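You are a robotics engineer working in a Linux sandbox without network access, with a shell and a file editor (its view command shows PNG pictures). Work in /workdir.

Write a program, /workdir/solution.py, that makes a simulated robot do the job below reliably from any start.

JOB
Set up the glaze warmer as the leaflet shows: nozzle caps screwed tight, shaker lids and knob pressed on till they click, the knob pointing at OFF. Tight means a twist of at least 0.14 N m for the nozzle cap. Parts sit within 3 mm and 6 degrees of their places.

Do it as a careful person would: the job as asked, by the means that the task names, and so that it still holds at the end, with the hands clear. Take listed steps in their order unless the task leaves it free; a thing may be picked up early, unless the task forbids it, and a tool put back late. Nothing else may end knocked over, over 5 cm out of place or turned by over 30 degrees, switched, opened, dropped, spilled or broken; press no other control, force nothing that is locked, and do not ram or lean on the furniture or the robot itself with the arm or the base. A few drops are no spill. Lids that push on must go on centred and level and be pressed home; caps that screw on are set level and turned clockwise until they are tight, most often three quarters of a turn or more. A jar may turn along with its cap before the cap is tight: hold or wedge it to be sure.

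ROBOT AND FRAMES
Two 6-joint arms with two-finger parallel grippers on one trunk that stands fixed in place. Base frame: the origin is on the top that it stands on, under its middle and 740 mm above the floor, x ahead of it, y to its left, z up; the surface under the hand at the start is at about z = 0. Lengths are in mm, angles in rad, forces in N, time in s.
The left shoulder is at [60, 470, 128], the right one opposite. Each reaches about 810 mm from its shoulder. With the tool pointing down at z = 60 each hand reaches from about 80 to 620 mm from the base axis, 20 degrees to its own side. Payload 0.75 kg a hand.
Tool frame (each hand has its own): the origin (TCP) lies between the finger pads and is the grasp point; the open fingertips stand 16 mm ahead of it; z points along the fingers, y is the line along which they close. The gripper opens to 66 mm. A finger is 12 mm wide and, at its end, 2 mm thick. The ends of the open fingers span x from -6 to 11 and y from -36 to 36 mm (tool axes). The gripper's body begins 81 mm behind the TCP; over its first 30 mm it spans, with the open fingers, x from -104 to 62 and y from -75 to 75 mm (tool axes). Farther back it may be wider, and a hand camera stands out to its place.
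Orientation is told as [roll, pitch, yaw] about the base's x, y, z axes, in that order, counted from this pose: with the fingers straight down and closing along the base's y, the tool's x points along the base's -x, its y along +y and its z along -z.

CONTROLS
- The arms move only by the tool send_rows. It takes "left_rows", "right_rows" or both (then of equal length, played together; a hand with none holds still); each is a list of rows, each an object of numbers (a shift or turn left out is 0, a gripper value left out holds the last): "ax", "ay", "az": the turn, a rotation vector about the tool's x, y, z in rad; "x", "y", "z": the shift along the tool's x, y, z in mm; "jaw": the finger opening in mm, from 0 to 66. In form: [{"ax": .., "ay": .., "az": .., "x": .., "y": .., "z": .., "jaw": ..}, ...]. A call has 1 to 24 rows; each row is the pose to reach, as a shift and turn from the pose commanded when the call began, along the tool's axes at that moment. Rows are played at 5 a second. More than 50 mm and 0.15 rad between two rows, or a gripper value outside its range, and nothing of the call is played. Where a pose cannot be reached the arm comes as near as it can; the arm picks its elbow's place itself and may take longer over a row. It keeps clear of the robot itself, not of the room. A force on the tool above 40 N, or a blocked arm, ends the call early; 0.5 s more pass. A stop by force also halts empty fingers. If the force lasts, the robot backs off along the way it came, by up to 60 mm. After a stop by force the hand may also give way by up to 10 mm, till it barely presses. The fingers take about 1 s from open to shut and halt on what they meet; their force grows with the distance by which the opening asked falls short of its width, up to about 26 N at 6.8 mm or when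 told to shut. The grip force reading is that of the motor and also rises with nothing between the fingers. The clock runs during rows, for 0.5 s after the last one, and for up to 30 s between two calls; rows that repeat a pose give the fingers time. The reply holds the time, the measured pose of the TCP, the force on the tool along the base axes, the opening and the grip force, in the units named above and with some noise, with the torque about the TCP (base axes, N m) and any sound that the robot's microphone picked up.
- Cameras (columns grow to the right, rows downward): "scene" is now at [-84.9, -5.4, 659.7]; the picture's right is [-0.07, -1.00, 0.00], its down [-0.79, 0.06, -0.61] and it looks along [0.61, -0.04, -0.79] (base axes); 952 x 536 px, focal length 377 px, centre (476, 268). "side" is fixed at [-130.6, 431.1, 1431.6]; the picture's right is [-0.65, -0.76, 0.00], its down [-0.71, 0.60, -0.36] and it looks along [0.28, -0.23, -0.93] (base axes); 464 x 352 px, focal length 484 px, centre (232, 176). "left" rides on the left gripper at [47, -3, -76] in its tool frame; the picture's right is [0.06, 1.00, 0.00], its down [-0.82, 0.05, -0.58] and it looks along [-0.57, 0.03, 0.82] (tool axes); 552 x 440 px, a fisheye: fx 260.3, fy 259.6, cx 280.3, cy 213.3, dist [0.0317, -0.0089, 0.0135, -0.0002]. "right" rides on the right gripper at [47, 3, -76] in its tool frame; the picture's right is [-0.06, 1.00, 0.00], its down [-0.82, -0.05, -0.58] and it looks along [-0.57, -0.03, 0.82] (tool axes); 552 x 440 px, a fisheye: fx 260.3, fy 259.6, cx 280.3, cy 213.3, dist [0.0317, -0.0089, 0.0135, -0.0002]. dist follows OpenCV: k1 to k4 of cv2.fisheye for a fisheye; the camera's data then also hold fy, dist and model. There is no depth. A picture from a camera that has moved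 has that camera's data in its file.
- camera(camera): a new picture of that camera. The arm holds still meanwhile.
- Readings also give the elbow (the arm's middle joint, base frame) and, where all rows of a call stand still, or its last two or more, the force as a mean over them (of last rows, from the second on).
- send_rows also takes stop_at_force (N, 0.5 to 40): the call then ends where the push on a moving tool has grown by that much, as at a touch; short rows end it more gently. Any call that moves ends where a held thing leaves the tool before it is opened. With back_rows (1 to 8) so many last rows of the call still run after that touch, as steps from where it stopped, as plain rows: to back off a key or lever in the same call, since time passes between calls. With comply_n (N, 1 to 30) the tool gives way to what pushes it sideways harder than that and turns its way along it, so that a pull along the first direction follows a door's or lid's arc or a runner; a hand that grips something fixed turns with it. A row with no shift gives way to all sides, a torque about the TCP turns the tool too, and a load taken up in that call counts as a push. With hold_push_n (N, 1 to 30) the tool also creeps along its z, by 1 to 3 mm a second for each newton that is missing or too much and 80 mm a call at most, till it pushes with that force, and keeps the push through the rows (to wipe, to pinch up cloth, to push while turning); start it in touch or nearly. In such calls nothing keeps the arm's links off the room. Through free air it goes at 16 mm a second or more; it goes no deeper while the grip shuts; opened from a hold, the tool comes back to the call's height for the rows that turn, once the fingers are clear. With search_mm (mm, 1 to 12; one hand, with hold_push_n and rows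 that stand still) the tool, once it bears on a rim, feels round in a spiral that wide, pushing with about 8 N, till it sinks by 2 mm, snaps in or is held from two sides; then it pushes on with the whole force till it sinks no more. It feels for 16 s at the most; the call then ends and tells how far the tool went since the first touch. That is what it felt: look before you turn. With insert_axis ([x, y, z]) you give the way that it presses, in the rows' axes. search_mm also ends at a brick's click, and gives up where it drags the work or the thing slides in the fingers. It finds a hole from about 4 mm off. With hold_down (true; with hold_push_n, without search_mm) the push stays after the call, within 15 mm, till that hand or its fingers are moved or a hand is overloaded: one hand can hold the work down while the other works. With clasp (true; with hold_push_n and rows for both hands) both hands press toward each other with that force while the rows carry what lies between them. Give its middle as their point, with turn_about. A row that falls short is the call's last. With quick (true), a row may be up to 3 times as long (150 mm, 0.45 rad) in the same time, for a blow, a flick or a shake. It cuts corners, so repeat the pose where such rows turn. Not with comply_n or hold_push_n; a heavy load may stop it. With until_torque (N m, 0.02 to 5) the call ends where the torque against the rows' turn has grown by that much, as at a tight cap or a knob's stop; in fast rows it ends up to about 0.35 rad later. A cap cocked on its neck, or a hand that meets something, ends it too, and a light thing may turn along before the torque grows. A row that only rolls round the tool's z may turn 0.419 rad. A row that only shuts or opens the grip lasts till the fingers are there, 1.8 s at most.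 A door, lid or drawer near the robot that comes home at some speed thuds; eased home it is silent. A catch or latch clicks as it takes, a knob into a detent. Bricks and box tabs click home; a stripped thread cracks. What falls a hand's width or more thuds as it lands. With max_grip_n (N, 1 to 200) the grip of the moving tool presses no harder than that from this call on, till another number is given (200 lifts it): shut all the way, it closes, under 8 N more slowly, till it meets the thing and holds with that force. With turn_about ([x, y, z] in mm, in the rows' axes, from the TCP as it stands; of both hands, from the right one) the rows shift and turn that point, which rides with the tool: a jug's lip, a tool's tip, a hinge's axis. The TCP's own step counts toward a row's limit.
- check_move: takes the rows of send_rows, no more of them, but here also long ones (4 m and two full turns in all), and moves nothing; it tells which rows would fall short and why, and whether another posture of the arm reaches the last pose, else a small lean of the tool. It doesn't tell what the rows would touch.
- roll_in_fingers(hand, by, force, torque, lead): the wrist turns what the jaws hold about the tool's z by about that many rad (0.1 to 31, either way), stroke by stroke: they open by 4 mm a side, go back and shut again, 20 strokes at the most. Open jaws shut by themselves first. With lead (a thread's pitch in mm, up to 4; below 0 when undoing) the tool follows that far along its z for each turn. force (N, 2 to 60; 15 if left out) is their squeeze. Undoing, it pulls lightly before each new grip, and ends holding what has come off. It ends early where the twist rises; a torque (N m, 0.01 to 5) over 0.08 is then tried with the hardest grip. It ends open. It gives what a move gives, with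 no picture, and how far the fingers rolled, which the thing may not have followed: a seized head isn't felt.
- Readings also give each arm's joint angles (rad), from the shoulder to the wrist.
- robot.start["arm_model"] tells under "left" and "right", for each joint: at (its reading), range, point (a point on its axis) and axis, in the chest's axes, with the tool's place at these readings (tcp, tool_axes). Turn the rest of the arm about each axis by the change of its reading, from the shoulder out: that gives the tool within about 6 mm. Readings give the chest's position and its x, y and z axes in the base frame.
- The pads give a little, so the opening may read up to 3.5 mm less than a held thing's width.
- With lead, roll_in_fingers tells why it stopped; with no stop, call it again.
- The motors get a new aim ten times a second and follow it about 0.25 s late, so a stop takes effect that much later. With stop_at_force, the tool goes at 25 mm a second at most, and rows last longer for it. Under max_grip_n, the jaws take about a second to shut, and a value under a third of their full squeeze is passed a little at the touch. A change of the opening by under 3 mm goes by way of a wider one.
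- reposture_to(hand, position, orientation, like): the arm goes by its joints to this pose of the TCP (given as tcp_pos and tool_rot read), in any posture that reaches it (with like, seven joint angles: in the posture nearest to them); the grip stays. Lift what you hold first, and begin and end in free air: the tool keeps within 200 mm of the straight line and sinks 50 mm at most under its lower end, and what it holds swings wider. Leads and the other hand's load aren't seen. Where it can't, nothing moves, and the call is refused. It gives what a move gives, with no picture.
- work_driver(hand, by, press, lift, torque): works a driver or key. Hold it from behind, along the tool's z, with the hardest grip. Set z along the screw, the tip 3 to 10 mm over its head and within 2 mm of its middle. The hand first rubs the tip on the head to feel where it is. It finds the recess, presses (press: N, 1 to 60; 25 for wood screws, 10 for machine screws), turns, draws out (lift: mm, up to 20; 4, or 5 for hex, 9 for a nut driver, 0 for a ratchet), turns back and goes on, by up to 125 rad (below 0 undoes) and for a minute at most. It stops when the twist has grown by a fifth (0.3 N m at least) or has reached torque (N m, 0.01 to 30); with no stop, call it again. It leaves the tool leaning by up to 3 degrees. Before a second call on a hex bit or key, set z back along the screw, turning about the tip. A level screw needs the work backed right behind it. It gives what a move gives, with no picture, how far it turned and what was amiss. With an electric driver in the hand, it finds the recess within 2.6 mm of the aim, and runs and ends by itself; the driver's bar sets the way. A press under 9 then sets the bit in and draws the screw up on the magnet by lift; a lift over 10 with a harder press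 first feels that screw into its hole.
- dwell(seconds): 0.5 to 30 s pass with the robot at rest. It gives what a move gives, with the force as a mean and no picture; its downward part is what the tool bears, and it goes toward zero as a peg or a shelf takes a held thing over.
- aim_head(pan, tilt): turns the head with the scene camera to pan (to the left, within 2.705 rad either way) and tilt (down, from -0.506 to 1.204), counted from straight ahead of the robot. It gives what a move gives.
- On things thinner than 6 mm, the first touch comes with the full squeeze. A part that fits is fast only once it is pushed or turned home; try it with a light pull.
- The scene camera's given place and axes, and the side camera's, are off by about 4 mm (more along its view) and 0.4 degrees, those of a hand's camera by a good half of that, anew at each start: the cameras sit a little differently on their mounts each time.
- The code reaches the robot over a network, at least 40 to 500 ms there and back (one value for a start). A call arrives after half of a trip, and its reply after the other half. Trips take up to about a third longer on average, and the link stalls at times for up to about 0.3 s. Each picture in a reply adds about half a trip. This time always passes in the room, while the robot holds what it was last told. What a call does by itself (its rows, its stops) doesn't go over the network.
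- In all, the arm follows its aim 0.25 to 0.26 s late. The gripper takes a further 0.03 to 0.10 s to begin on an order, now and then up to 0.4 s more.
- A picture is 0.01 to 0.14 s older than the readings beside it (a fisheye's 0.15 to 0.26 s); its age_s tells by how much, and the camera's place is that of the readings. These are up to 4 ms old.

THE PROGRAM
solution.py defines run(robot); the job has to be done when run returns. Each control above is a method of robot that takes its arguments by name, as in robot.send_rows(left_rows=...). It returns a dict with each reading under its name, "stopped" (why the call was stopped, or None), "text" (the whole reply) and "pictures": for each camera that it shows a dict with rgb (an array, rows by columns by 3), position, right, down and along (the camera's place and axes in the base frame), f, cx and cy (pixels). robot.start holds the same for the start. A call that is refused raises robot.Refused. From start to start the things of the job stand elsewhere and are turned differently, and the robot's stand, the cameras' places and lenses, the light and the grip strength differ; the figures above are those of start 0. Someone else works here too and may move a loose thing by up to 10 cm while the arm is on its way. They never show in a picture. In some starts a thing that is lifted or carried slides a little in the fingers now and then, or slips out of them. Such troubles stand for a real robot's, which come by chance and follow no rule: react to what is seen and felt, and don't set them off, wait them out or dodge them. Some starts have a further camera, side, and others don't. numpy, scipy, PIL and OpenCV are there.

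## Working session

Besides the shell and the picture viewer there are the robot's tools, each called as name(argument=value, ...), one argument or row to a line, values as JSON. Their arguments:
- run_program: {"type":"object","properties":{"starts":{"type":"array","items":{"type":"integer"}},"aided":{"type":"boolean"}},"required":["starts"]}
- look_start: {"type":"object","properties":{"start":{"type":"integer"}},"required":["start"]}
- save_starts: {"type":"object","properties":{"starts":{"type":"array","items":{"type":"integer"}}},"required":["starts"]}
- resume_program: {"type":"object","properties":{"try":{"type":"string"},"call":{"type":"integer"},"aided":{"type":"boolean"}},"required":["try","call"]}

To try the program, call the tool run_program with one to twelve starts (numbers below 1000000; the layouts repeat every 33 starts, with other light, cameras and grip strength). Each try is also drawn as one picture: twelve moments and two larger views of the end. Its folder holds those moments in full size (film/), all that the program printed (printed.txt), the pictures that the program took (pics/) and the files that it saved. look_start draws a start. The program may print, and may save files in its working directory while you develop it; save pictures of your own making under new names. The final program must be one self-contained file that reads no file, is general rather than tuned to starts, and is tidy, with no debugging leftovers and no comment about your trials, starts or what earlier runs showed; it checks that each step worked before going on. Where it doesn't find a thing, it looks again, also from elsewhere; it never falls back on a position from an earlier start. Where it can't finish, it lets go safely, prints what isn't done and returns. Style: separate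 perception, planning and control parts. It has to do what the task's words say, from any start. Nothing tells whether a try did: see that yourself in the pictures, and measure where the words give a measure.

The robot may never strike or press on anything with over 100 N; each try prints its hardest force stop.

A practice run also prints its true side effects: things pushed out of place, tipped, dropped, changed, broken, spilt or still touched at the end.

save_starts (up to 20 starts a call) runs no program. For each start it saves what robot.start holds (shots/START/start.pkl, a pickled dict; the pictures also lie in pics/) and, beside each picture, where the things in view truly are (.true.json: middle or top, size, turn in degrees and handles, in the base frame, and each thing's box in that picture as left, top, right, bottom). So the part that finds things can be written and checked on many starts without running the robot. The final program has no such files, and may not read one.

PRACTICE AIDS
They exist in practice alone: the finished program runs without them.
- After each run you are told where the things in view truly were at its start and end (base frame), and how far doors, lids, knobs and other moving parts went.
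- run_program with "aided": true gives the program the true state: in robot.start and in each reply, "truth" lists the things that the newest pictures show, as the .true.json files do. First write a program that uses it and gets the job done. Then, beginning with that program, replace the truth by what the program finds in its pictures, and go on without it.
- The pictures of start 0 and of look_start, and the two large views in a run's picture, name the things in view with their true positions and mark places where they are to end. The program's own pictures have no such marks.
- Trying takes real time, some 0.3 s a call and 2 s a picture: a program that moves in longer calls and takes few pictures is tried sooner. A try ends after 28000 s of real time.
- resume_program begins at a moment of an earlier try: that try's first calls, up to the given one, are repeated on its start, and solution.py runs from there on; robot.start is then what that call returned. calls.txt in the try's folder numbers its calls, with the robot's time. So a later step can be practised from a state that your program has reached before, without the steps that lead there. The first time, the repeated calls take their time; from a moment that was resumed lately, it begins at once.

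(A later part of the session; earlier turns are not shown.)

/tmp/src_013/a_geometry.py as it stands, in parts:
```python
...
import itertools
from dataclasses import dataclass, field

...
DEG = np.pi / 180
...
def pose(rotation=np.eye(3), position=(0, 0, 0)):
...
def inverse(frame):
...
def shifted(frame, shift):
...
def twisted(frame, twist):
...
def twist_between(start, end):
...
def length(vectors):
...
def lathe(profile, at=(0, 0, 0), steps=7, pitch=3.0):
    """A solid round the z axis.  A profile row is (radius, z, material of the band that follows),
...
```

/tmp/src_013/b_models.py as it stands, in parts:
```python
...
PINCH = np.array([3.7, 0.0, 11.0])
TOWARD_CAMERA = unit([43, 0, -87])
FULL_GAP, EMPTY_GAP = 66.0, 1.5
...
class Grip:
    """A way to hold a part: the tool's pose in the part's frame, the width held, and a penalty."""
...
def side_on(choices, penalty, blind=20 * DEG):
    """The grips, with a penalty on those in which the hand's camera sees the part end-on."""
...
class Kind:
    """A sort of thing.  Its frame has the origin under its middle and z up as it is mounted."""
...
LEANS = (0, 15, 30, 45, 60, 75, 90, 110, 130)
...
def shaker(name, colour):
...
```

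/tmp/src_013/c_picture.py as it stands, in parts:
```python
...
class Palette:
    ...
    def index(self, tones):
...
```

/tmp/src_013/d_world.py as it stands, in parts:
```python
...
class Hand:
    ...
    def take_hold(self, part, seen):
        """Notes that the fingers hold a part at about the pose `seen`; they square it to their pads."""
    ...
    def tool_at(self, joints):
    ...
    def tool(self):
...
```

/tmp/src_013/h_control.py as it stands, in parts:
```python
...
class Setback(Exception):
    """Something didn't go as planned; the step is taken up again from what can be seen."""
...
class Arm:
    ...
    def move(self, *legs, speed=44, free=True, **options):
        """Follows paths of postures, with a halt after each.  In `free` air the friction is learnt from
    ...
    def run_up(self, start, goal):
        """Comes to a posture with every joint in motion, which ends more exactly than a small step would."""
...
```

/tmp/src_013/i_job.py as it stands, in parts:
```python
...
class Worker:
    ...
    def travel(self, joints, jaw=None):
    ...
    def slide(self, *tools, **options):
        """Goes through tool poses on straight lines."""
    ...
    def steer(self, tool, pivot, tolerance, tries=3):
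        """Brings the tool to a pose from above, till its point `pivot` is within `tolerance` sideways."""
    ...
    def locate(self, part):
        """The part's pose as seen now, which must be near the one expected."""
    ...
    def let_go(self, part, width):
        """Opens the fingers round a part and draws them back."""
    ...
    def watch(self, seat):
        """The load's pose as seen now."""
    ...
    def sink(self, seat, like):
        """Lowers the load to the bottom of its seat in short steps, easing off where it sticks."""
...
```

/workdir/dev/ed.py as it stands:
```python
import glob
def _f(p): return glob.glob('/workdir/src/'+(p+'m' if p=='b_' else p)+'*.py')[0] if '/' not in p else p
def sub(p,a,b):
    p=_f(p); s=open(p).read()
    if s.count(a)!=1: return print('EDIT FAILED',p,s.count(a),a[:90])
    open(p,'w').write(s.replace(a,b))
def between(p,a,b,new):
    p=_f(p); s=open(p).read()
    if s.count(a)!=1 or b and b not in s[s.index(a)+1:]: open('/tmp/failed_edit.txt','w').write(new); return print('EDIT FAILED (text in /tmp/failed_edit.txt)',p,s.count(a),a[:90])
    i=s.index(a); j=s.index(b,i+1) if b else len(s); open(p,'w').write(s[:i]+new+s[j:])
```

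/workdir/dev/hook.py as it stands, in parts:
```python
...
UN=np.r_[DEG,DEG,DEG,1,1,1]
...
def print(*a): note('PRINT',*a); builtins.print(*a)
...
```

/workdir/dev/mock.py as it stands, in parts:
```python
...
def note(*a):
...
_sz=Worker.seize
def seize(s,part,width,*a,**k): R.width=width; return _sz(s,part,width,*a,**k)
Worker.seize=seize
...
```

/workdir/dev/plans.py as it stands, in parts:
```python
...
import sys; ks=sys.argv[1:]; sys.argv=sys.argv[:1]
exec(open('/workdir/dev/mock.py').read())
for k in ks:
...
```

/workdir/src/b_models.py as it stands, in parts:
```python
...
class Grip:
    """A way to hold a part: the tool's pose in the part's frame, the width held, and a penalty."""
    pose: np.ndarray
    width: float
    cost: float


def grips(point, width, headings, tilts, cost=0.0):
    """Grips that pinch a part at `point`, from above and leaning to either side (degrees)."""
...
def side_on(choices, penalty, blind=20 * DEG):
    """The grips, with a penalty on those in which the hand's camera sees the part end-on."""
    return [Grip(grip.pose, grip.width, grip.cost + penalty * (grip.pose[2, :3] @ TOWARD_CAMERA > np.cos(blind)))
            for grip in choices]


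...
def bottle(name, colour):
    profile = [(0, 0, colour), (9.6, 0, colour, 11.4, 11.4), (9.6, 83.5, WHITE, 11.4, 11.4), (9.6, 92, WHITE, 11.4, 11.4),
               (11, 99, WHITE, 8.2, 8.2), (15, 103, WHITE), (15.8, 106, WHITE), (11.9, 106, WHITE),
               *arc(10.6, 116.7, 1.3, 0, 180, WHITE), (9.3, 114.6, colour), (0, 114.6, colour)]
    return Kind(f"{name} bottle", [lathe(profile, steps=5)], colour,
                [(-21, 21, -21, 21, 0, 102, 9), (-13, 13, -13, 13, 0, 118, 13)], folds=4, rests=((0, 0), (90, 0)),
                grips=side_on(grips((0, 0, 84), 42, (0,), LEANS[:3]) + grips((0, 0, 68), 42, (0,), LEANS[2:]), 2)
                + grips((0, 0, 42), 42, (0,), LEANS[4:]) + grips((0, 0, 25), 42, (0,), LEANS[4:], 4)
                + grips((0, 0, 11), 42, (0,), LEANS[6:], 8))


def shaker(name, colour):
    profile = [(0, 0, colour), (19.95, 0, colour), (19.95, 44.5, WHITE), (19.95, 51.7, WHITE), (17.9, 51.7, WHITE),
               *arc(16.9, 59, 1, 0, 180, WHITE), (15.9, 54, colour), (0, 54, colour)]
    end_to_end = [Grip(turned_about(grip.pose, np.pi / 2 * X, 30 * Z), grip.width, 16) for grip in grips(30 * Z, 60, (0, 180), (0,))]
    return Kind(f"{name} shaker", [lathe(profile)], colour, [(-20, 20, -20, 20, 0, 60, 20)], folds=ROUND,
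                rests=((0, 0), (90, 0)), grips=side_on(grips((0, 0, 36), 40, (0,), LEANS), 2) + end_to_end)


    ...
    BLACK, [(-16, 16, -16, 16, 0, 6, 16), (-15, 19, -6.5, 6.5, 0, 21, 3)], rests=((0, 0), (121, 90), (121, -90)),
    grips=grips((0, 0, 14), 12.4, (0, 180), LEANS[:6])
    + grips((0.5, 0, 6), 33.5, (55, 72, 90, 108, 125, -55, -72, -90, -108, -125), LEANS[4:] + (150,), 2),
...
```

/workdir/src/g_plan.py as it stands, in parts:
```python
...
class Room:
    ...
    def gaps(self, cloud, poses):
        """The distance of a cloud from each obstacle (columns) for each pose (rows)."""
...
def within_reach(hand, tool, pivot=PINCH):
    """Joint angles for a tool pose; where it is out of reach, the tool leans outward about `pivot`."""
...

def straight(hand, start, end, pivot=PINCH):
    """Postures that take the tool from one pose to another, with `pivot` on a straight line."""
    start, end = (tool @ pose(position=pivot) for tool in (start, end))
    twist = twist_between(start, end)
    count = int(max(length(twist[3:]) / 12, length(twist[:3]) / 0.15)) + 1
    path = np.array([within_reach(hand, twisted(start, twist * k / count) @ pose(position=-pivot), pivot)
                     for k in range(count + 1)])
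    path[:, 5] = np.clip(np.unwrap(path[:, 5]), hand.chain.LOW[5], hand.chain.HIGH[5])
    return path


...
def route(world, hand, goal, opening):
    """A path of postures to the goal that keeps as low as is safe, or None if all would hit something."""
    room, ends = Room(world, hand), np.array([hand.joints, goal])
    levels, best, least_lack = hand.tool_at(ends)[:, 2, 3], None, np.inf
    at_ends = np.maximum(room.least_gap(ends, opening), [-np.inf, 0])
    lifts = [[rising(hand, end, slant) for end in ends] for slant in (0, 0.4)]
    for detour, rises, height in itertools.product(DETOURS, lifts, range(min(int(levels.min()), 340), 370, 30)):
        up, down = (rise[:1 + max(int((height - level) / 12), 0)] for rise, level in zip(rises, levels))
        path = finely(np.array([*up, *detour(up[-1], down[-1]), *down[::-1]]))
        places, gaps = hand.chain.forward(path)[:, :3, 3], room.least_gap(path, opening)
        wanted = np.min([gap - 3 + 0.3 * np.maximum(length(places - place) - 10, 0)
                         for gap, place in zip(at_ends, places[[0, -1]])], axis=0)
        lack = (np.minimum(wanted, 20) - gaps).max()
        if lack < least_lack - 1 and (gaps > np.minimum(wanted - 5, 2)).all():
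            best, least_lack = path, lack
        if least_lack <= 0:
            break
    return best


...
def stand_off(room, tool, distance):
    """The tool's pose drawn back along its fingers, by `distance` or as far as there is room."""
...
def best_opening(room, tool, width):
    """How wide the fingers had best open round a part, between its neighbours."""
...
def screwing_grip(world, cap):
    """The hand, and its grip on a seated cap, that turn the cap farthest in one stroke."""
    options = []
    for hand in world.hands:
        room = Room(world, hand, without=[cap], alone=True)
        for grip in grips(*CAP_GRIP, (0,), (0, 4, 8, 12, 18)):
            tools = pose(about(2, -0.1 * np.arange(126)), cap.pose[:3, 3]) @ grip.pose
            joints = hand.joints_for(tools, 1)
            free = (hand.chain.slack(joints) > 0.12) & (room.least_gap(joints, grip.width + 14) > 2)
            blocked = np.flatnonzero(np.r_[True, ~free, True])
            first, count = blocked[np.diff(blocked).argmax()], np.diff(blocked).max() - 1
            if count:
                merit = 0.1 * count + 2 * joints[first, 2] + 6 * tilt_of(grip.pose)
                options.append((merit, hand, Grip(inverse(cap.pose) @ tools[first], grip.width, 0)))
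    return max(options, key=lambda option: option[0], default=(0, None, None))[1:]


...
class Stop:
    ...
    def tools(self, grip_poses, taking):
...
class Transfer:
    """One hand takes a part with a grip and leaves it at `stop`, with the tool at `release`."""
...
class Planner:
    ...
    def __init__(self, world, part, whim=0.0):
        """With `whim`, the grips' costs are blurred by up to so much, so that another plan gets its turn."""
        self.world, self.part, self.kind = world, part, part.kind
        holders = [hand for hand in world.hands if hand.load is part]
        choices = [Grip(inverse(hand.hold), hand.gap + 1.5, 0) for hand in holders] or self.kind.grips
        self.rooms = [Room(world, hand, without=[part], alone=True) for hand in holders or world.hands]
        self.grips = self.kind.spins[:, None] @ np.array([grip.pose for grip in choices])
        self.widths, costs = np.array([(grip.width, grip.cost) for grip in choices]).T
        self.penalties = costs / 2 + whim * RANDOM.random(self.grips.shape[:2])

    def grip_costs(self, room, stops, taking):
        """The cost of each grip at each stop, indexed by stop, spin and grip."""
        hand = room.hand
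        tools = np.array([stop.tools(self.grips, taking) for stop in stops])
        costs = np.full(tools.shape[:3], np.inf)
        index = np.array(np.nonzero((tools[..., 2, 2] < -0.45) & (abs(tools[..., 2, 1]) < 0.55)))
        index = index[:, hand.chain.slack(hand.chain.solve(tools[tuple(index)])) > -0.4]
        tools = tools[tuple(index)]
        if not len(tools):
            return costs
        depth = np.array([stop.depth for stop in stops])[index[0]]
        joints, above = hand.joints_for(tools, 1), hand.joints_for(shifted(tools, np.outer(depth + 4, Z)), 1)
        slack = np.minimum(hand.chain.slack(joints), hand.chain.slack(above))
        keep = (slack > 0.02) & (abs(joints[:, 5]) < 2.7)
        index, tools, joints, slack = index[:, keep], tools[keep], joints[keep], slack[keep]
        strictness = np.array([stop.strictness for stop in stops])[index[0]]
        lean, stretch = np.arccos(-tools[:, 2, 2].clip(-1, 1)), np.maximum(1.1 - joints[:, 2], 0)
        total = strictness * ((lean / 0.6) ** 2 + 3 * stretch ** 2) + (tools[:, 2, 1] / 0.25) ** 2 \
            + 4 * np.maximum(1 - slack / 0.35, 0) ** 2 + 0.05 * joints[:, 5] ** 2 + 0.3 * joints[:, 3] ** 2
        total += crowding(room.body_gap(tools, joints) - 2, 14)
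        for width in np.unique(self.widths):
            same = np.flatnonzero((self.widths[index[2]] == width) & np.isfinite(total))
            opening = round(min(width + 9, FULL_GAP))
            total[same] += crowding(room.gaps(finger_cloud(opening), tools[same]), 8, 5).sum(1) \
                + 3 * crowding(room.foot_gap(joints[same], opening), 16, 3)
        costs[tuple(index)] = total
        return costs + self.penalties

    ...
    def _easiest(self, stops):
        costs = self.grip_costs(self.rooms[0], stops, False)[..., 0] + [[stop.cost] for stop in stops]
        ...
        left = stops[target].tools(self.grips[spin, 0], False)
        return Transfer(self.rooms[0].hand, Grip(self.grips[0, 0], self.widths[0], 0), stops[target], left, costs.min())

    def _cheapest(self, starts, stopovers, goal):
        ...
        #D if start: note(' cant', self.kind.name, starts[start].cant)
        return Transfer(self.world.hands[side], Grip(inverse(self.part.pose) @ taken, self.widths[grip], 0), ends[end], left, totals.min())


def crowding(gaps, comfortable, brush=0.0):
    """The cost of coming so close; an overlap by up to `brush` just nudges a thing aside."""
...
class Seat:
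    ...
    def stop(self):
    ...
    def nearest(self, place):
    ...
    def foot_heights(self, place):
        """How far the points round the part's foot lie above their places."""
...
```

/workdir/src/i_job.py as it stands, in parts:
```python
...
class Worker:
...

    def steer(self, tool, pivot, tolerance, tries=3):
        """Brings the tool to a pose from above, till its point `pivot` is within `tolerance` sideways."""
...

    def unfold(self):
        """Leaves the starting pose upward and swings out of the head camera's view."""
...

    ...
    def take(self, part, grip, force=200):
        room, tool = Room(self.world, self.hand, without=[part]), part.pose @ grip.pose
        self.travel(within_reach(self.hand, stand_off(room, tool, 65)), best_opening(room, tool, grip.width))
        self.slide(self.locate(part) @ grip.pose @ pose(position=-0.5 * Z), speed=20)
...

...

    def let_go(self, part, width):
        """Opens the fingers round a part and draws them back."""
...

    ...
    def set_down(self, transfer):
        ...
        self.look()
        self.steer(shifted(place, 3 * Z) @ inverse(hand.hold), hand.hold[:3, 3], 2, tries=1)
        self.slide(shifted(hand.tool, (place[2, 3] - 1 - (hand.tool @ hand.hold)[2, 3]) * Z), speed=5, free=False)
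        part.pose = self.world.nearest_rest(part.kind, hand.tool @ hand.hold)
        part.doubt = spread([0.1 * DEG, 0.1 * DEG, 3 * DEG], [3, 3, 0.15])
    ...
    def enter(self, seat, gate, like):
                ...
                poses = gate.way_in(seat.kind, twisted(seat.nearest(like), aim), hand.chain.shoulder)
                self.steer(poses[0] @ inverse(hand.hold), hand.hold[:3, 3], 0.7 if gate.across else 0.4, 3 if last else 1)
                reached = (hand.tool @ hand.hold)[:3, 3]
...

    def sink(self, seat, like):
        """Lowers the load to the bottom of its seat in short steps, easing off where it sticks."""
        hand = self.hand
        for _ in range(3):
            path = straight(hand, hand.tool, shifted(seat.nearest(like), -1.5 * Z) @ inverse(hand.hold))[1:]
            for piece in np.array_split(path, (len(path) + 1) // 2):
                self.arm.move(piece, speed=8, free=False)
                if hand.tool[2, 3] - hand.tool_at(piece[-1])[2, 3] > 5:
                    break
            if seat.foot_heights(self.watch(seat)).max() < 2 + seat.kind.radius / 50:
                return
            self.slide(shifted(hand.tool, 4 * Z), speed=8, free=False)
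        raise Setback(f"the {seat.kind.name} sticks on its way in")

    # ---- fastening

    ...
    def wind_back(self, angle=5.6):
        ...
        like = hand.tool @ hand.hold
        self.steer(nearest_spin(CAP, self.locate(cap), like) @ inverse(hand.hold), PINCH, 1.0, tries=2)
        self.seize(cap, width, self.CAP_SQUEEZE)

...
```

```bash
cd /workdir && sed -n 1,30p src/a_geometry.py && python3 - <<'E'
import sys; sys.path.insert(0,'dev')
from ed import *
# flat faces need wider fingers when canted
sub('b_','''    """A way to hold a part: the tool's pose in the part's frame, the width held, and a penalty."""
    pose: np.ndarray
    width: float
    cost: float


def grips(point, width, headings, tilts, cost=0.0):''','''    """A way to hold a part: the tool's pose in the part's frame, the width held, a penalty, and the breadth
    of the flat `face` under each pad.  Fingers that come at such a face askew need `spare` width."""
    pose: np.ndarray
    width: float
    cost: float = 0.0
    face: float = 0.0
    spare: float = 0.0


def grips(point, width, headings, tilts, cost=0.0):''')
sub('b_','''    return [Grip(grip.pose, grip.width, grip.cost + penalty * (grip.pose[2, :3] @ TOWARD_CAMERA > np.cos(blind)))
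            for grip in choices]''','''    return [replace(grip, cost=grip.cost + penalty * (grip.pose[2, :3] @ TOWARD_CAMERA > np.cos(blind))) for grip in choices]''')
between('b_','''    return Kind(f"{name} bottle"''','''def shaker(''','''    choices = side_on(grips((0, 0, 84), 42, (0,), LEANS[:3]) + grips((0, 0, 68), 42, (0,), LEANS[2:]), 2)
    for height, tilts, cost in ((42, LEANS[4:], 0), (25, LEANS[4:], 4), (11, LEANS[6:], 8)):
        choices += grips((0, 0, height), 42, (0,), tilts, cost)
    return Kind(f"{name} bottle", [lathe(profile, steps=5)], colour,
                [(-21, 21, -21, 21, 0, 102, 9), (-13, 13, -13, 13, 0, 118, 13)], folds=4, rests=((0, 0), (90, 0)),
                grips=[replace(grip, face=18) for grip in choices])


''')
sub('b_','30 * Z), grip.width, 16) for grip in grips(30 * Z, 60, (0, 180), (0,))]','30 * Z), grip.width, 16, face=36)\n                  for grip in grips(30 * Z, 60, (0, 180), (0,))]')
sub('b_','grips=grips((0, 0, 14), 12.4, (0, 180), LEANS[:6])','grips=grips((0, 0, 15), 12.4, (0, 180), LEANS[:6])')
sub('g_','Grip(inverse(cap.pose) @ tools[first], grip.width, 0)','Grip(inverse(cap.pose) @ tools[first], grip.width)')
sub('g_','Grip(inverse(hand.hold), hand.gap + 1.5, 0)','Grip(inverse(hand.hold), hand.gap + 1.5)')
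sub('g_','Grip(self.grips[0, 0], self.widths[0], 0)','Grip(self.grips[0, 0], self.widths[0])')
sub('g_','self.widths, costs = np.array([(grip.width, grip.cost) for grip in choices]).T','self.widths, self.faces, costs = np.array([(grip.width, grip.face, grip.cost) for grip in choices]).T')
between('g_','        for width in np.unique(self.widths):','            total[same] += crowding(room.gaps(finger','''        spans = self.widths[index[2]] + self.faces[index[2]] * np.abs([stop.cant for stop in stops])[index[0]]
        total[spans > FULL_GAP] = np.inf
        for span in np.unique(spans):
            same, opening = np.flatnonzero((spans == span) & np.isfinite(total)), round(min(span + 9, FULL_GAP))
''')
sub('g_','''        return Transfer(self.world.hands[side], Grip(inverse(self.part.pose) @ taken, self.widths[grip], 0), ends[end], left, totals.min())''',
'''        chosen = Grip(inverse(self.part.pose) @ taken, self.widths[grip], spare=self.faces[grip] * abs(starts[start].cant))
        return Transfer(self.world.hands[side], chosen, ends[end], left, totals.min())''')
sub('g_','for slant in (0, 0.4)]','for slant in (0, 0.4, 0.9)]')
between('i_','        self.travel(within_reach(self.hand, stand_off(room, tool, 65))','    def let_go','''        self.travel(within_reach(self.hand, stand_off(room, tool, 65)), best_opening(room, tool, grip.width + grip.spare))
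        self.slide(self.locate(part) @ grip.pose @ pose(position=-0.5 * Z), speed=20)
        self.steer(self.locate(part) @ grip.pose, PINCH, 1.5, tries=2)
        self.seize(part, grip, force)

    def seize(self, part, grip, force):
        seen = inverse(self.hand.tool) @ part.pose
        self.arm.grip(0, force)
        #D note(' gap', self.hand.gap, grip.width, grip.spare)
        if not max(grip.width - 5.5, EMPTY_GAP) < self.hand.gap < grip.width + grip.spare + 2.5:
            self.let_go(part, max(grip.width, self.hand.gap))
            raise Setback(f"the fingers missed the {part.kind.name}")
        self.hand.take_hold(part, seen)

''')
sub('i_','self.seize(cap, width, self.CAP_SQUEEZE)','self.seize(cap, Grip(inverse(hand.hold), width), self.CAP_SQUEEZE)')
sub('/workdir/dev/mock.py','def seize(s,part,width,*a,**k): R.width=width; return _sz(s,part,width,*a,**k)','def seize(s,part,grip,*a,**k): R.width=grip.width; return _sz(s,part,grip,*a,**k)')
sub('a_','dataclass, field','dataclass, field, replace')
E
cat dev/plans.py; grep -h "aimed" runs/013_*/notes.txt | tr -d '[]' | awk '{print sqrt($7*$7+$8*$8)}' | sort -n | awk '{a[NR]=$1} END{print NR,a[int(NR*.25)],a[int(NR*.5)],a[int(NR*.75)],a[int(NR*.9)],a[int(NR*.97)]}'
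python3 - <<'E'
import glob,re,numpy as np,collections
R=collections.defaultdict(list)
for f in glob.glob('/workdir/runs/013_*/notes.txt'):
    for l in open(f):
        if ' aimed' in l: a=np.array(l.split('[')[1].strip(']\n').split(),float)
        if 'PECK' in l:
            w=l.split(); k='lid' if 'lid' in l else 'cap' if 'cap ' in l else w[-4]; R[k].append((np.hypot(a[3],a[4]),float(w[-1])<-2.8,int(w[-3])))
for k,v in R.items():
    v=np.array(v); print(k,len(v),'ok %.2f'%v[:,1].mean(),'maxattempt',v[:,2].max(),[(lo,int(((v[:,0]>=lo)&(v[:,0]<hi)).sum()),round(v[(v[:,0]>=lo)&(v[:,0]<hi),1].sum())) for lo,hi in ((0,.45),(.45,.9),(.9,1.4),(1.4,9))])
E
```

```text
"""Sets up the glaze warmer as its leaflet shows.

Lengths are in mm, angles in rad.  A pose is a 4 x 4 matrix.  A twist is a turn (rotation vector)
about a pose's own origin followed by a shift, both along the axes of the outer frame.

The file has five parts: geometry, models of the things, perception, planning and control, and
the job that ties them together.
"""
import contextlib
import functools
import itertools
from dataclasses import dataclass, field

import cv2
import numpy as np
from scipy.linalg import block_diag
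from scipy.optimize import least_squares
from scipy.spatial import ConvexHull
from scipy.spatial.distance import cdist
from scipy.spatial.transform import Rotation

# ======================================================================================
# Geometry
# ======================================================================================

X, Y, Z = np.eye(3)
DEG = np.pi / 180


def turn(vector):
"""first transfer for each seat in each cached world: python3 dev/plans.py layouts.."""
import sys; ks=sys.argv[1:]; sys.argv=sys.argv[:1]
exec(open('/workdir/dev/mock.py').read())
for k in ks:
    cache=pickle.load(open(f'/workdir/dev/worlds/{k}.pkl','rb')); R=Mock(pickle.load(open(f'/workdir/shots/{k}/start.pkl','rb'))); J=Job(R); W=J.world
    for h in W.hands: h.joints=PARKED
    J.eyes.overview(); J.eyes.search()
    for s in J.seats:
        p=J.find(s.kind); r=min(length((p.centre-h.chain.shoulder)[:2]) for h in W.hands)
        if length(p.centre)>60:
            t=Planner(W,p).transfer(g:=s.stop())
            if t is None: print(k,s.label,'NONE',p.centre,'r %.0f'%r,flush=True)
            elif r<172 or t.cost>13:
                T=p.pose@t.grip.pose; print(k,s.label,'r %.0f'%r,'cost %.1f'%t.cost,'final' if t.stop is g else 'via','w %.0f foot %.0f'%(t.grip.width,Room(W,t.hand).foot_gap(t.hand.joints_for(T),min(t.grip.width+9,66))),'lean %.0f ytilt %.0f'%(180-tilt_of(T)/DEG,np.arcsin(T[2,1])/DEG),flush=True)
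        p.pose=s.pose; p.seated=True
256 0.316228 0.7 1.23693 1.78885 2.26716
insert 14 ok 0.93 maxattempt 1.0 [(0, 2, 2), (0.45, 7, 7), (0.9, 1, 1), (1.4, 4, 3)]
plate 24 ok 1.00 maxattempt 0.0 [(0, 13, 13), (0.45, 7, 7), (0.9, 2, 2), (1.4, 2, 2)]
thermometer 14 ok 0.86 maxattempt 1.0 [(0, 6, 6), (0.45, 2, 2), (0.9, 3, 3), (1.4, 3, 1)]
bottle 42 ok 0.86 maxattempt 2.0 [(0, 18, 16), (0.45, 12, 11), (0.9, 5, 5), (1.4, 7, 4)]
cap 37 ok 0.97 maxattempt 1.0 [(0, 17, 17), (0.45, 7, 7), (0.9, 8, 8), (1.4, 5, 4)]
shaker 52 ok 0.69 maxattempt 4.0 [(0, 16, 13), (0.45, 5, 5), (0.9, 10, 7), (1.4, 21, 11)]
lid 52 ok 0.69 maxattempt 3.0 [(0, 17, 16), (0.45, 12, 5), (0.9, 15, 11), (1.4, 8, 4)]
knob 17 ok 0.71 maxattempt 1.0 [(0, 8, 5), (0.45, 5, 4), (0.9, 4, 3), (1.4, 0, 0)]
```

```bash
cd /workdir && python3 - <<'E'
import sys; sys.path.insert(0,'dev')
from ed import *
between('i_','    def steer(self','    def unfold','''    def steer(self, tool, pivot, tolerance, tries):
        """Brings the tool to a pose from above, till its point `pivot` is within `tolerance` sideways.
        It settles for a little less with each try."""
        hand, point = self.hand, pose(position=pivot)
        start, goal = (within_reach(hand, shifted(tool, height * Z), pivot) for height in (6, 0))
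        for attempt in range(tries):
            miss = twist_between(hand.tool @ point, hand.tool_at(goal) @ point) / (1 + 0.25 * attempt)
            #D note('  steer', miss/UN * (1 + 0.25 * attempt))
            if length(miss[3:5]) < tolerance and abs(miss[5]) < 1.5 and length(miss[:3]) < 1.5 * DEG * tolerance:
                return
            self.arm.run_up(start, goal)

    def lower(self, tool, step):
        """Goes down to a pose in steps of up to so many mm, till something holds the tool up."""
        hand = self.hand
        for joints in straight(hand, hand.tool, tool, step=step)[1:]:
            self.arm.move([joints], speed=8, free=False)
            if hand.tool[2, 3] - hand.tool_at(joints)[2, 3] > 5:
                return

''')
sub('g_','''def straight(hand, start, end, pivot=PINCH):
    """Postures that take the tool from one pose to another, with `pivot` on a straight line."""
    start, end = (tool @ pose(position=pivot) for tool in (start, end))
    twist = twist_between(start, end)
    count = int(max(length(twist[3:]) / 12, length(twist[:3]) / 0.15)) + 1
    path = np.array([within_reach(hand, twisted(start, twist * k / count) @ pose(position=-pivot), pivot)
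                     for k in range(count + 1)])''','''def straight(hand, start, end, step=12):
    """Postures that take the tool from one pose to another, with the fingertips on a straight line."""
    start, end = (tool @ pose(position=PINCH) for tool in (start, end))
    twist = twist_between(start, end)
    count = int(max(length(twist[3:]) / step, length(twist[:3]) / 0.15)) + 1
    path = np.array([within_reach(hand, twisted(start, twist * k / count) @ pose(position=-PINCH)) for k in range(count + 1)])''')
sub('i_','PINCH, 1.5, tries=2)','PINCH, 1.4, tries=3)')
sub('i_','PINCH, 1.0, tries=2)','PINCH, 0.9, tries=4)')
sub('i_','0.4, 3 if last else 1)','0.4, 6 if last else 1)')
sub('i_','''        self.steer(shifted(place, 3 * Z) @ inverse(hand.hold), hand.hold[:3, 3], 2, tries=1)
        self.slide(shifted(hand.tool, (place[2, 3] - 1 - (hand.tool @ hand.hold)[2, 3]) * Z), speed=5, free=False)
''','''        self.steer(shifted(place, 9 * Z) @ inverse(hand.hold), hand.hold[:3, 3], 2, tries=1)
        self.lower(shifted(hand.tool, (place[2, 3] - 1 - (hand.tool @ hand.hold)[2, 3]) * Z), 6)
''')
between('i_','    def sink(self','    # ---- fastening','''    def sink(self, seat, like):
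        """Lowers the load to the bottom of its seat.  Where it sticks, it is eased off and aimed deeper."""
        hand = self.hand
        for attempt in range(3):
            if attempt:
                self.slide(shifted(hand.tool, 4 * Z), speed=8, free=False)
            self.lower(shifted(seat.nearest(like), -1.5 * (1 + attempt) * Z) @ inverse(hand.hold), 20)
            if seat.foot_heights(self.watch(seat)).max() < 2 + seat.kind.radius / 50:
                return
        raise Setback(f"the {seat.kind.name} sticks on its way in")

''')
E
grep -n "straight(" src/*.py; F='grep -vE look|route'; awk '$1>=37 && $1<=60' runs/013_start62/notes.txt | $F | cut -c1-180;  awk '$1>=39 && $1<=53 || $1>=66 && $1<=76' runs/013_start59/notes.txt | $F | cut -c1-180
```

```text
src/g_plan.py:98:def straight(hand, start, end, step=12):
src/i_job.py:28:        self.arm.move(*(straight(self.hand, start, end)[1:] for start, end in legs), **options)
src/i_job.py:45:        for joints in straight(hand, hand.tool, tool, step=step)[1:]:
37 94   mv l 4 dq [ -3.9  -4.0  -1.9   9.4   1.3 -11.2] miss [-0.4  1.6 -1.5  2.2  3.1 -0.8] lead [  2.7 -58.3   2.3  -7.0 -10.9   1.9] +-+--+ free F28
37 94   steer [-0.1 -0.2  0.0  0.6 -0.3  0.6]
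37 94   aimed [-0.1 -0.2  0.0  0.6 -0.3  0.6]
38 98   mv l 16 dq [ -64.6  146.6 -170.4  122.7  157.6  -66.1] miss [  3.6 -12.9  -1.1  -0.7  -9.7   2.2] lead [ -1.1   1.7 -14.7  -5.3   9.7  -0.6] ++--++ touch F23
39 98    load 0.87 [ 0.7  2.8 -0.3  4.2 -0.4  0.1] 0.90 [ 0.8  3.1 -0.4  4.6 -0.5 -0.2]
39 98    pic 14 water insert true [ 41.0   0.0 129.0] tilt 2 yaw -90.0 est-true [ 0.9 -0.5 -0.9] tilt 1.5
39 98  PECK water insert 0 -9.9 -3.9
40 100   mv l 4 dq [ -3.0 -14.5  94.3   5.3 -88.5  -3.8] miss [  5.0 -28.3   6.1   3.9 -21.3   3.3] lead [ -6.4 -31.3  -5.0  -4.8  12.1  -9.4] 0-++-0 touch F34
41 100    load 0.72 [ 0.3  5.4 -0.2  7.4  0.1 -1.9] 0.88 [ 0.8  9.7 -0.5 12.8 -0.4 -1.9]
41 100    pic 15 water insert true [ 41.0  -2.0 122.0] tilt 6 yaw -90.0 est-true [ 0.6 -0.5  0.3] tilt 5.7
42 102   mv l 2 dq [ -0.1   0.8 -14.6   0.2  13.9  -0.1] miss [-4.6 -0.6  5.5 -2.7 -0.9 -3.8] lead [ -1.7 -10.1 -21.2  -2.3   1.0  -5.4] 00-0+0 touch F28
43 103   mv l 4 dq [ -11.4  -34.3  123.4   27.6 -121.4  -15.8] miss [  6.7 -18.5  -6.1   1.0  -9.3  -3.4] lead [ -8.1 -39.9   7.2  -1.9   0.1  -2.7] --++-- touch F31
44 103    load 0.82 [-0.0  4.7 -0.1  5.9  0.5 -1.2] 0.78 [ 0.3  6.7 -0.4  8.2  0.2 -1.2]
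44 103    pic 16 water insert true [ 41.0  -2.0 118.0] tilt 9 yaw -90.0 est-true [ 1.7 -1.4  0.4] tilt 7.0
45 105   mv l 2 dq [ -0.1  -0.3 -12.8   0.1  13.2   0.4] miss [-4.4 -0.1 -5.8  2.0  7.4  2.1] lead [ -3.7 -39.6 -10.0  -4.0  -7.3  -5.2] 00-0+0 touch F13
46 107   mv l 5 dq [ -21.0  -36.6  143.3   51.1 -145.3  -32.3] miss [  7.7 -22.1  -6.2  -1.3 -13.7  -0.7] lead [ -9.2 -35.2   7.3   0.4   4.5  -5.4] --++-- touch F29
47 107    load 0.68 [-0.3  6.1  0.2  8.2  0.8 -1.7] 0.87 [ 0.9 14.0 -0.8 16.0 -0.9 -5.7]
47 107    pic 17 water insert true [ 41.0  -3.0 115.0] tilt 11 yaw -90.0 est-true [ 1.1 -0.3  0.6] tilt 10.6
47 107 PRINT in mount <run_path>.Setback: the water insert has slid in the fingers
47 107 PRINT the water insert has slid in the fingers
47 107 PLAN water insert left final cost 2.3 lean 14 24 [366.8  30.1 115.6]
48 109   mv l 5 dq [ -65.0 -135.6   96.0  151.5  -84.6 -100.3] miss [-1.9  2.2 -1.5 -2.4  1.9 -4.2] lead [  0.5 -56.1   2.5   1.5 -11.1  -1.9] --++-- free F25
49 109    load 0.83 [ 0.5 -0.3 -0.3  0.8 -0.2  1.8] 0.84 [ 2.0  0.2 -1.1  0.7 -2.6 -0.5]
49 109    pic 18 water insert true [ 43.0   1.0 158.0] tilt 1 yaw -90.0 est-true [ 0.8  0.5 -0.7] tilt 0.8
49 109   steer [-3.1 -9.0  0.2  0.8 -4.3 -3.2]
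50 112   mv l 8 dq [  61.1 -100.2  203.9 -105.5 -247.8   33.4] miss [ 3.3 -2.6  7.0 -5.3 -5.2  5.2] lead [-2.9 -6.1 -5.0  6.6 -5.5 -7.7] -+++-- free F5
51 112    load 0.78 [ 0.7 -0.4 -0.0  0.9 -0.4  2.1] 0.78 [ 0.6 -0.5  0.1  0.9 -0.3  2.3]
51 112    pic 19 water insert true [ 36.0   0.0 154.0] tilt 11 yaw -91.0 est-true [-0.2  0.1  0.3] tilt 10.9
51 112   steer [-0.0  0.6  0.3  1.6 -0.5 -0.9]
52 114   mv l 4 dq [ -6.1   9.0 -12.5   9.1   8.8  -1.3] miss [ 2.1 -1.9  4.7 -0.5 -2.2  3.3] lead [-3.4 -5.0 -6.6  4.9 -5.8 -8.8] -+++-- free F5
52 114   steer [-0.0 -0.1 -0.1  1.3 -0.2  0.7]
53 116   mv l 5 dq [-2.1  1.9 -4.7  0.5  2.2 -3.3] miss [ 0.2  2.6  1.5  3.2 -6.7 -1.5] lead [-2.7 -8.6 -5.5  1.5 -0.3 -5.8] -+++-- free F5
53 116   steer [ 0.2 -0.0  0.0 -0.1  1.4  1.2]
54 117   mv l 5 dq [-0.2 -2.6 -1.5 -3.2  6.7  1.5] miss [ 0.0 -2.6  5.1 -0.0  0.2 -1.0] lead [-2.6 -4.6 -9.7  3.3 -5.6 -5.7] -+++-- free F5
54 117   aimed [-0.1 -0.1  0.1  0.8 -1.2  0.7]
55 121   mv l 16 dq [ -58.8  115.2 -110.1  118.0  149.2  -53.7] miss [-1.9 -0.8 -0.2 -0.1 -4.4 -5.0] lead [  3.2  -6.7 -21.6  -3.0   7.3   5.7] ++--++ touch F21
56 121    load 0.86 [ 1.5  0.6 -0.7  0.9 -1.7  0.5] 0.87 [ 1.3 -0.4 -0.8 -0.1 -1.5  1.6]
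56 121    pic 20 water insert true [ 42.0   1.0 121.0] tilt 1 yaw -90.0 est-true [0.2 1.0 2.1] tilt 1.2
56 121  PECK water insert 0 -14.2 -9.6
57 123   mv l 5 dq [ -0.5  13.3  64.1  16.0 -83.0 -28.8] miss [-0.2  0.9 -8.6 -1.3  9.8  1.3] lead [ -2.4  -8.5   2.2   4.6 -15.5  -7.5] 0+++-- touch F5
58 125   mv l 5 dq [  0.2  18.2  64.7  19.6 -90.6 -31.8] miss [-2.6 -2.5 -9.6  5.2  9.6 -0.0] lead [  0.1  -5.4   3.2  -1.9 -15.3  -6.2] 0+++-- touch F9
59 125    load 0.74 [ 1.2  0.4 -0.5  1.8 -1.4  1.6] 0.84 [ 0.7  0.2 -0.5  1.8 -0.7  2.9]
59 125    pic 21 water insert true [43.0 -1.0 77.0] tilt 1 yaw -90.0 est-true [ 0.4 -0.2 -0.4] tilt 0.8
39 97    load 0.81 [-1.6 -1.5  0.5  0.1  1.3 -0.5] 0.81 [-1.7 -1.5  0.4 -0.0  1.3 -0.5]
39 97    pic 14 water insert true [ 40.0   1.0 122.0] tilt 2 yaw 90.0 est-true [ 1.3  0.4 -0.1] tilt 1.8
39 97  PECK water insert 0 -16.6 -9.5
40 100   mv l 5 dq [ -3.5   3.1  73.3   8.2 -85.8   0.1] miss [-1.6 -0.2 -8.4  0.2  7.7 -0.2] lead [ -0.4 -16.7   4.8   1.2  -8.6   5.3] 00++-0 touch F8
41 101   mv l 5 dq [ -2.1  10.1  71.2   8.5 -89.8  -1.1] miss [ -0.1 -10.2  -0.3  -5.5   6.9  -1.7] lead [-1.9 -6.8 -3.3  6.9 -7.7 -0.9] 0+++-0 touch F3
42 101    load 0.91 [-1.5 -0.7  0.7  1.1  1.5 -0.7] 0.91 [-1.5 -0.8  0.7  1.1  1.5 -0.8]
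42 101    pic 15 water insert true [41.0  0.0 80.0] tilt 2 yaw 90.0 est-true [1.0 0.1 0.7] tilt 1.2
43 103   mv l 2 dq [ 0.1 -2.7 -9.1 -0.0 11.7 -0.2] miss [-3.4  3.1 -3.9  5.1  9.5 -4.6] lead [  1.4 -52.6 -14.0   1.9  -1.6   3.9] 00-0+0 touch F11
44 104   mv l 3 dq [-2.1 18.6 -3.9  6.3 -5.2  0.8] miss [ 0.7 -9.2 -0.2 -1.2  0.9  0.4] lead [ -2.7  -7.9 -17.6   2.6  -1.7   2.4] 0+0+-0 touch F17
45 104    load 0.89 [-1.2 -0.7  0.8  1.2  1.6 -1.0] 0.88 [-1.3 -0.7  0.8  1.2  1.6 -1.0]
45 104    pic 16 water insert true [41.0  0.0 80.0] tilt 1 yaw 90.0 est-true [ 0.9 -0.0  0.7] tilt 0.6
46 106   mv l 2 dq [ 0.1 -2.6 -9.2 -0.1 11.7 -0.1] miss [-2.3  3.2  1.4  2.3  3.2 -0.7] lead [ -0.5 -53.0 -19.2   0.4   4.6   3.2] 00-0+0 touch F13
47 107   mv l 2 dq [  0.2  11.9   3.5   1.4 -12.8   0.5] miss [  0.0 -11.4   1.4  -0.1   1.1  -2.3] lead [-0.7 -5.7 -4.9  1.5 -1.9  5.1] 0+00-0 touch F5
48 107    load 0.88 [-1.2 -0.6  0.8  1.2  1.6 -1.0] 0.88 [-1.2 -0.7  0.8  1.2  1.7 -1.1]
48 107    pic 17 water insert true [41.0  0.0 80.0] tilt 1 yaw 90.0 est-true [0.9 0.0 0.8] tilt 0.6
49 108   mv l 2 dq [ 0.1 -2.6 -9.2 -0.1 11.7 -0.0] miss [-0.8  3.1 -5.1  0.2  9.0  2.8] lead [  0.0 -52.9 -12.7   1.4  -1.1   2.4] 00-0+0 touch F13
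49 108 PRINT in mount <run_path>.Setback: the water insert sticks on its way in
51 112   mv l 5 dq [   1.4  -23.2 -146.3   -0.4  168.2    1.8] miss [-1.1 -5.9 -3.6  1.3  4.4  1.7] lead [  3.5 -43.5 -14.2  -1.7   3.5   0.6] 0--0+0 free F8
52 112    pic 18 water insert true [41.0  1.0 77.0] tilt 0 yaw 90.0 est-true [ 0.4 -0.2  0.7] tilt 0.3
52 112  confirm 0.90 0.91 [-0.1  0.3  0.0 -0.9  0.7  0.7] [-0.5  0.4  0.0 -1.1  0.3  1.4]
52 112 SEATED water insert
52 112 PLAN well plate left final cost 1.7 lean 0 0 [321.6 310.7  31.1]
53 116   mv l 15 dq [ -528.6  -470.5   907.9     4.3  -394.7 -2106.9] miss [ 0.3 -1.1 -5.8  0.8  4.7  5.5] lead [ -2.3 -30.5   3.2   0.5  -7.0  -8.0] --++-- free F15
66 137   mv l 14 dq [ -77.6  108.3 -121.3  196.8  116.2  -89.1] miss [ 1.4 -5.2  7.5 -1.9 -5.8 -1.4] lead [ -3.0  -2.8 -20.6   1.2   8.1  -2.3] -+-++- touch F27
67 137    load 0.83 [-0.1 -0.5  0.0 -0.5 -0.1 -0.9] 0.82 [-0.0 -0.6  0.0 -0.5 -0.1 -0.9]
67 137    pic 23 well plate true [ 41.0   3.0 120.0] tilt 1 yaw -90.0 est-true [ 0.7 -1.4  0.4] tilt 0.2
67 137  PECK well plate 0 -11.6 -10.8
67 137   steer [-3.5 -6.8 -1.4 -0.1 -3.7  1.9]
68 140   mv l 7 dq [  35.0  -99.0  164.5  -73.8 -175.8   19.9] miss [ 2.9  2.0  3.9 -5.2 -7.3  5.4] lead [ 0.7 -9.2  1.0 -1.7 -0.5 -1.8] +++--+ free F6
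69 140    load 0.84 [ 0.0 -0.3 -0.0 -0.5 -0.0 -0.9] 0.84 [ 0.0 -0.3 -0.0 -0.5 -0.0 -0.9]
69 140    pic 24 well plate true [ 40.0  -1.0 120.0] tilt 7 yaw -92.0 est-true [ 0.2 -1.3  0.8] tilt 7.7
69 140   steer [ 0.0  0.2 -0.1  0.1  0.9  1.4]
70 142   mv l 5 dq [-2.0 -1.7 -1.9  2.8  5.3 -4.4] miss [-0.2 -2.2  0.8 -1.2  2.5  1.0] lead [ 2.1 -7.8  2.7 -2.5 -7.3 -0.6] +++--+ free F5
70 142   steer [-0.1  0.0 -0.1  0.0 -0.8 -0.9]
71 144   mv l 4 dq [ 0.2  2.2 -0.8  1.2 -2.5 -1.0] miss [ 0.6 -2.6 -7.4 -3.5  1.5  0.1] lead [ 1.5 -6.3 10.7  0.4 -7.7 -0.3] +++--+ free F19
71 144   steer [ 0.3  0.4  0.0 -1.1  1.1 -3.7]
72 145   mv l 4 dq [-0.6  2.6  7.4  3.5 -1.5 -0.1] miss [ 2.1 -3.7  5.5 -9.0 -7.2  3.2] lead [-0.3 -3.2 -0.9  7.5  1.3 -3.4] +++--+ free F19
72 145   aimed [ 0.0  0.6  0.0 -1.0 -0.1 -0.4]
73 149   mv l 15 dq [-36.7  96.3 -83.4  75.9  94.4 -19.6] miss [  0.3 -15.1  -3.5   8.7   5.8  -4.0] lead [  0.6   8.3 -10.6  -8.6  -0.9   2.5] ++--++ touch F24
74 149    load 0.58 [-0.2 -3.5  0.5  0.2  0.0 -0.2] 0.84 [ -1.2 -18.0   0.2  -4.4   0.1  -2.9]
74 149    pic 25 well plate true [ 41.0   2.0 107.0] tilt 18 yaw -90.0 est-true [ 0.4 -0.9  0.6] tilt 18.1
74 149 PRINT in mount <run_path>.Setback: the well plate has slid in the fingers
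74 149 PRINT the well plate has slid in the fingers
74 149 PLAN well plate left final cost 9.2 lean 1 18 [316.8  27.9 107.6]
75 149    load 0.84 [-1.1  0.0 -0.0  0.1  0.1 -0.3] 0.84 [-1.1  0.0 -0.0  0.1  0.1 -0.3]
75 149    pic 26 well plate true [ 41.0   2.0 107.0] tilt 18 yaw -90.0 est-true [ 0.4 -0.9  0.5] tilt 18.2
75 149   steer [-3.1 11.3 -1.8 -3.2 -3.2 14.3]
76 153   mv l 9 dq [ -70.7   78.2 -174.2  193.9  169.7  -87.6] miss [ 0.3  4.4 -5.6 -1.0  4.4 -2.0] lead [ -4.1 -51.9   9.2   1.0  -8.8  -5.8] --+--- free F26
```

```bash
cd /workdir && cat > dev/capholds.py <<'E'
import sys,glob,pickle,numpy as np
for d in sorted(glob.glob(f'/workdir/runs/{sys.argv[1]}_*')):
    try: log,sn=pickle.load(open(d+'/log.pkl','rb'))
    except Exception: continue
    T=[int(l.split()[0]) for l in open(d+'/notes.txt') if ' TURN' in l]
    out=[]
    for s in sn:
        if T and T[0]-2<=s['n']<=T[-1]:
            out.append('|' if s['load'] is None else '%.1f,%.1f'%tuple((s['hold']@[0,0,10,1])[[0,2]]-[3.7,11]))
    print(d[-3:],' '.join(out))
E
python3 dev/capholds.py 013
```

```text
t35 -0.1,-1.2 -0.2,-1.0 -0.0,-1.1 -0.2,-1.1 -0.0,-1.3 | -0.4,-1.9 -0.0,-1.9 0.2,-2.3 -0.4,-1.9 -0.1,-2.1 | -0.4,-1.7 | 0.3,-2.7
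t36 0.2,0.2 0.3,0.4 0.4,0.0 0.2,0.2 0.1,0.3 | 1.2,0.4 1.4,0.4 1.4,0.3 1.2,0.3 1.2,0.5 | 0.4,-2.9 1.0,-3.1 | 1.0,-2.5
t44 -0.8,-0.4 -0.8,-0.4 -0.6,-0.6 -0.7,-0.3 -0.8,-0.2 | -0.6,0.7 -0.6,0.7 -0.4,0.6 -0.2,0.4 -0.6,0.9 | -0.5,0.7 | -0.6,0.4
t47 1.4,-0.3 1.3,-0.2 1.4,-0.1 1.0,0.5 1.2,0.1 | 1.6,-0.2 1.7,-0.3 2.0,-0.6 1.9,-0.5 1.8,-0.5 | 1.3,-3.0 | 1.5,-4.6
t49 -1.2,-0.7 -1.3,-0.6 -1.2,-0.5 -1.2,-0.4 -1.4,-0.1 | -1.1,0.1 -0.7,-0.4 -0.9,0.1 -0.9,0.0 -1.2,0.3 | -0.9,-1.0 | -0.4,-0.9
t50 -0.4,-0.8 -0.4,-0.9 -0.2,-0.9 -0.1,-1.2 -0.4,-1.1 | 0.2,-0.6 0.2,-0.8 0.6,-1.0 0.4,-0.8 0.2,-0.6 | -0.3,-0.7 0.2,-1.2 | 0.4,-1.4
t51 0.3,0.0 0.3,-0.2 0.3,0.2 0.7,-0.3 0.1,0.4 | 0.1,0.7 0.5,0.1 0.4,0.5 -0.1,1.1 0.2,0.9 | 1.0,0.3 | 1.5,0.2
t59 0.1,-0.4 0.0,-0.3 0.5,-0.7 0.4,-0.6 0.2,-0.5 | 0.8,-0.4 0.6,-0.5 1.3,-1.1 1.1,-0.8 0.7,-0.5 | 0.3,-0.4 | 0.6,-1.2
t60 1.1,0.7 1.2,0.8 1.6,0.4 1.1,1.1 1.1,0.9 | 2.3,0.2 2.3,0.2 2.6,-0.2 2.4,0.2 2.3,0.3 | 2.5,0.9 | 3.0,-0.4
t62 0.3,-2.0 0.4,-2.2 0.2,-2.1 | -0.1,-1.7 0.2,-2.0 -0.1,-1.5 -0.1,-1.6 | -0.6,-3.2 -1.1,-2.1 -0.8,-2.8 -0.6,-3.1 | -1.2,-2.5 -1.1,-2.6 | -1.6,-0.5
t64 -1.4,1.4 -1.4,1.1 -1.5,1.1 | -3.4,0.5 -3.4,0.3 -3.1,0.0 | -4.1,1.1 -3.5,0.3 -3.2,-0.2 | -4.0,0.3 -3.2,-0.5 -3.6,-0.2 -3.5,-0.2 | -4.5,0.4 | -6.2,-0.6
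```

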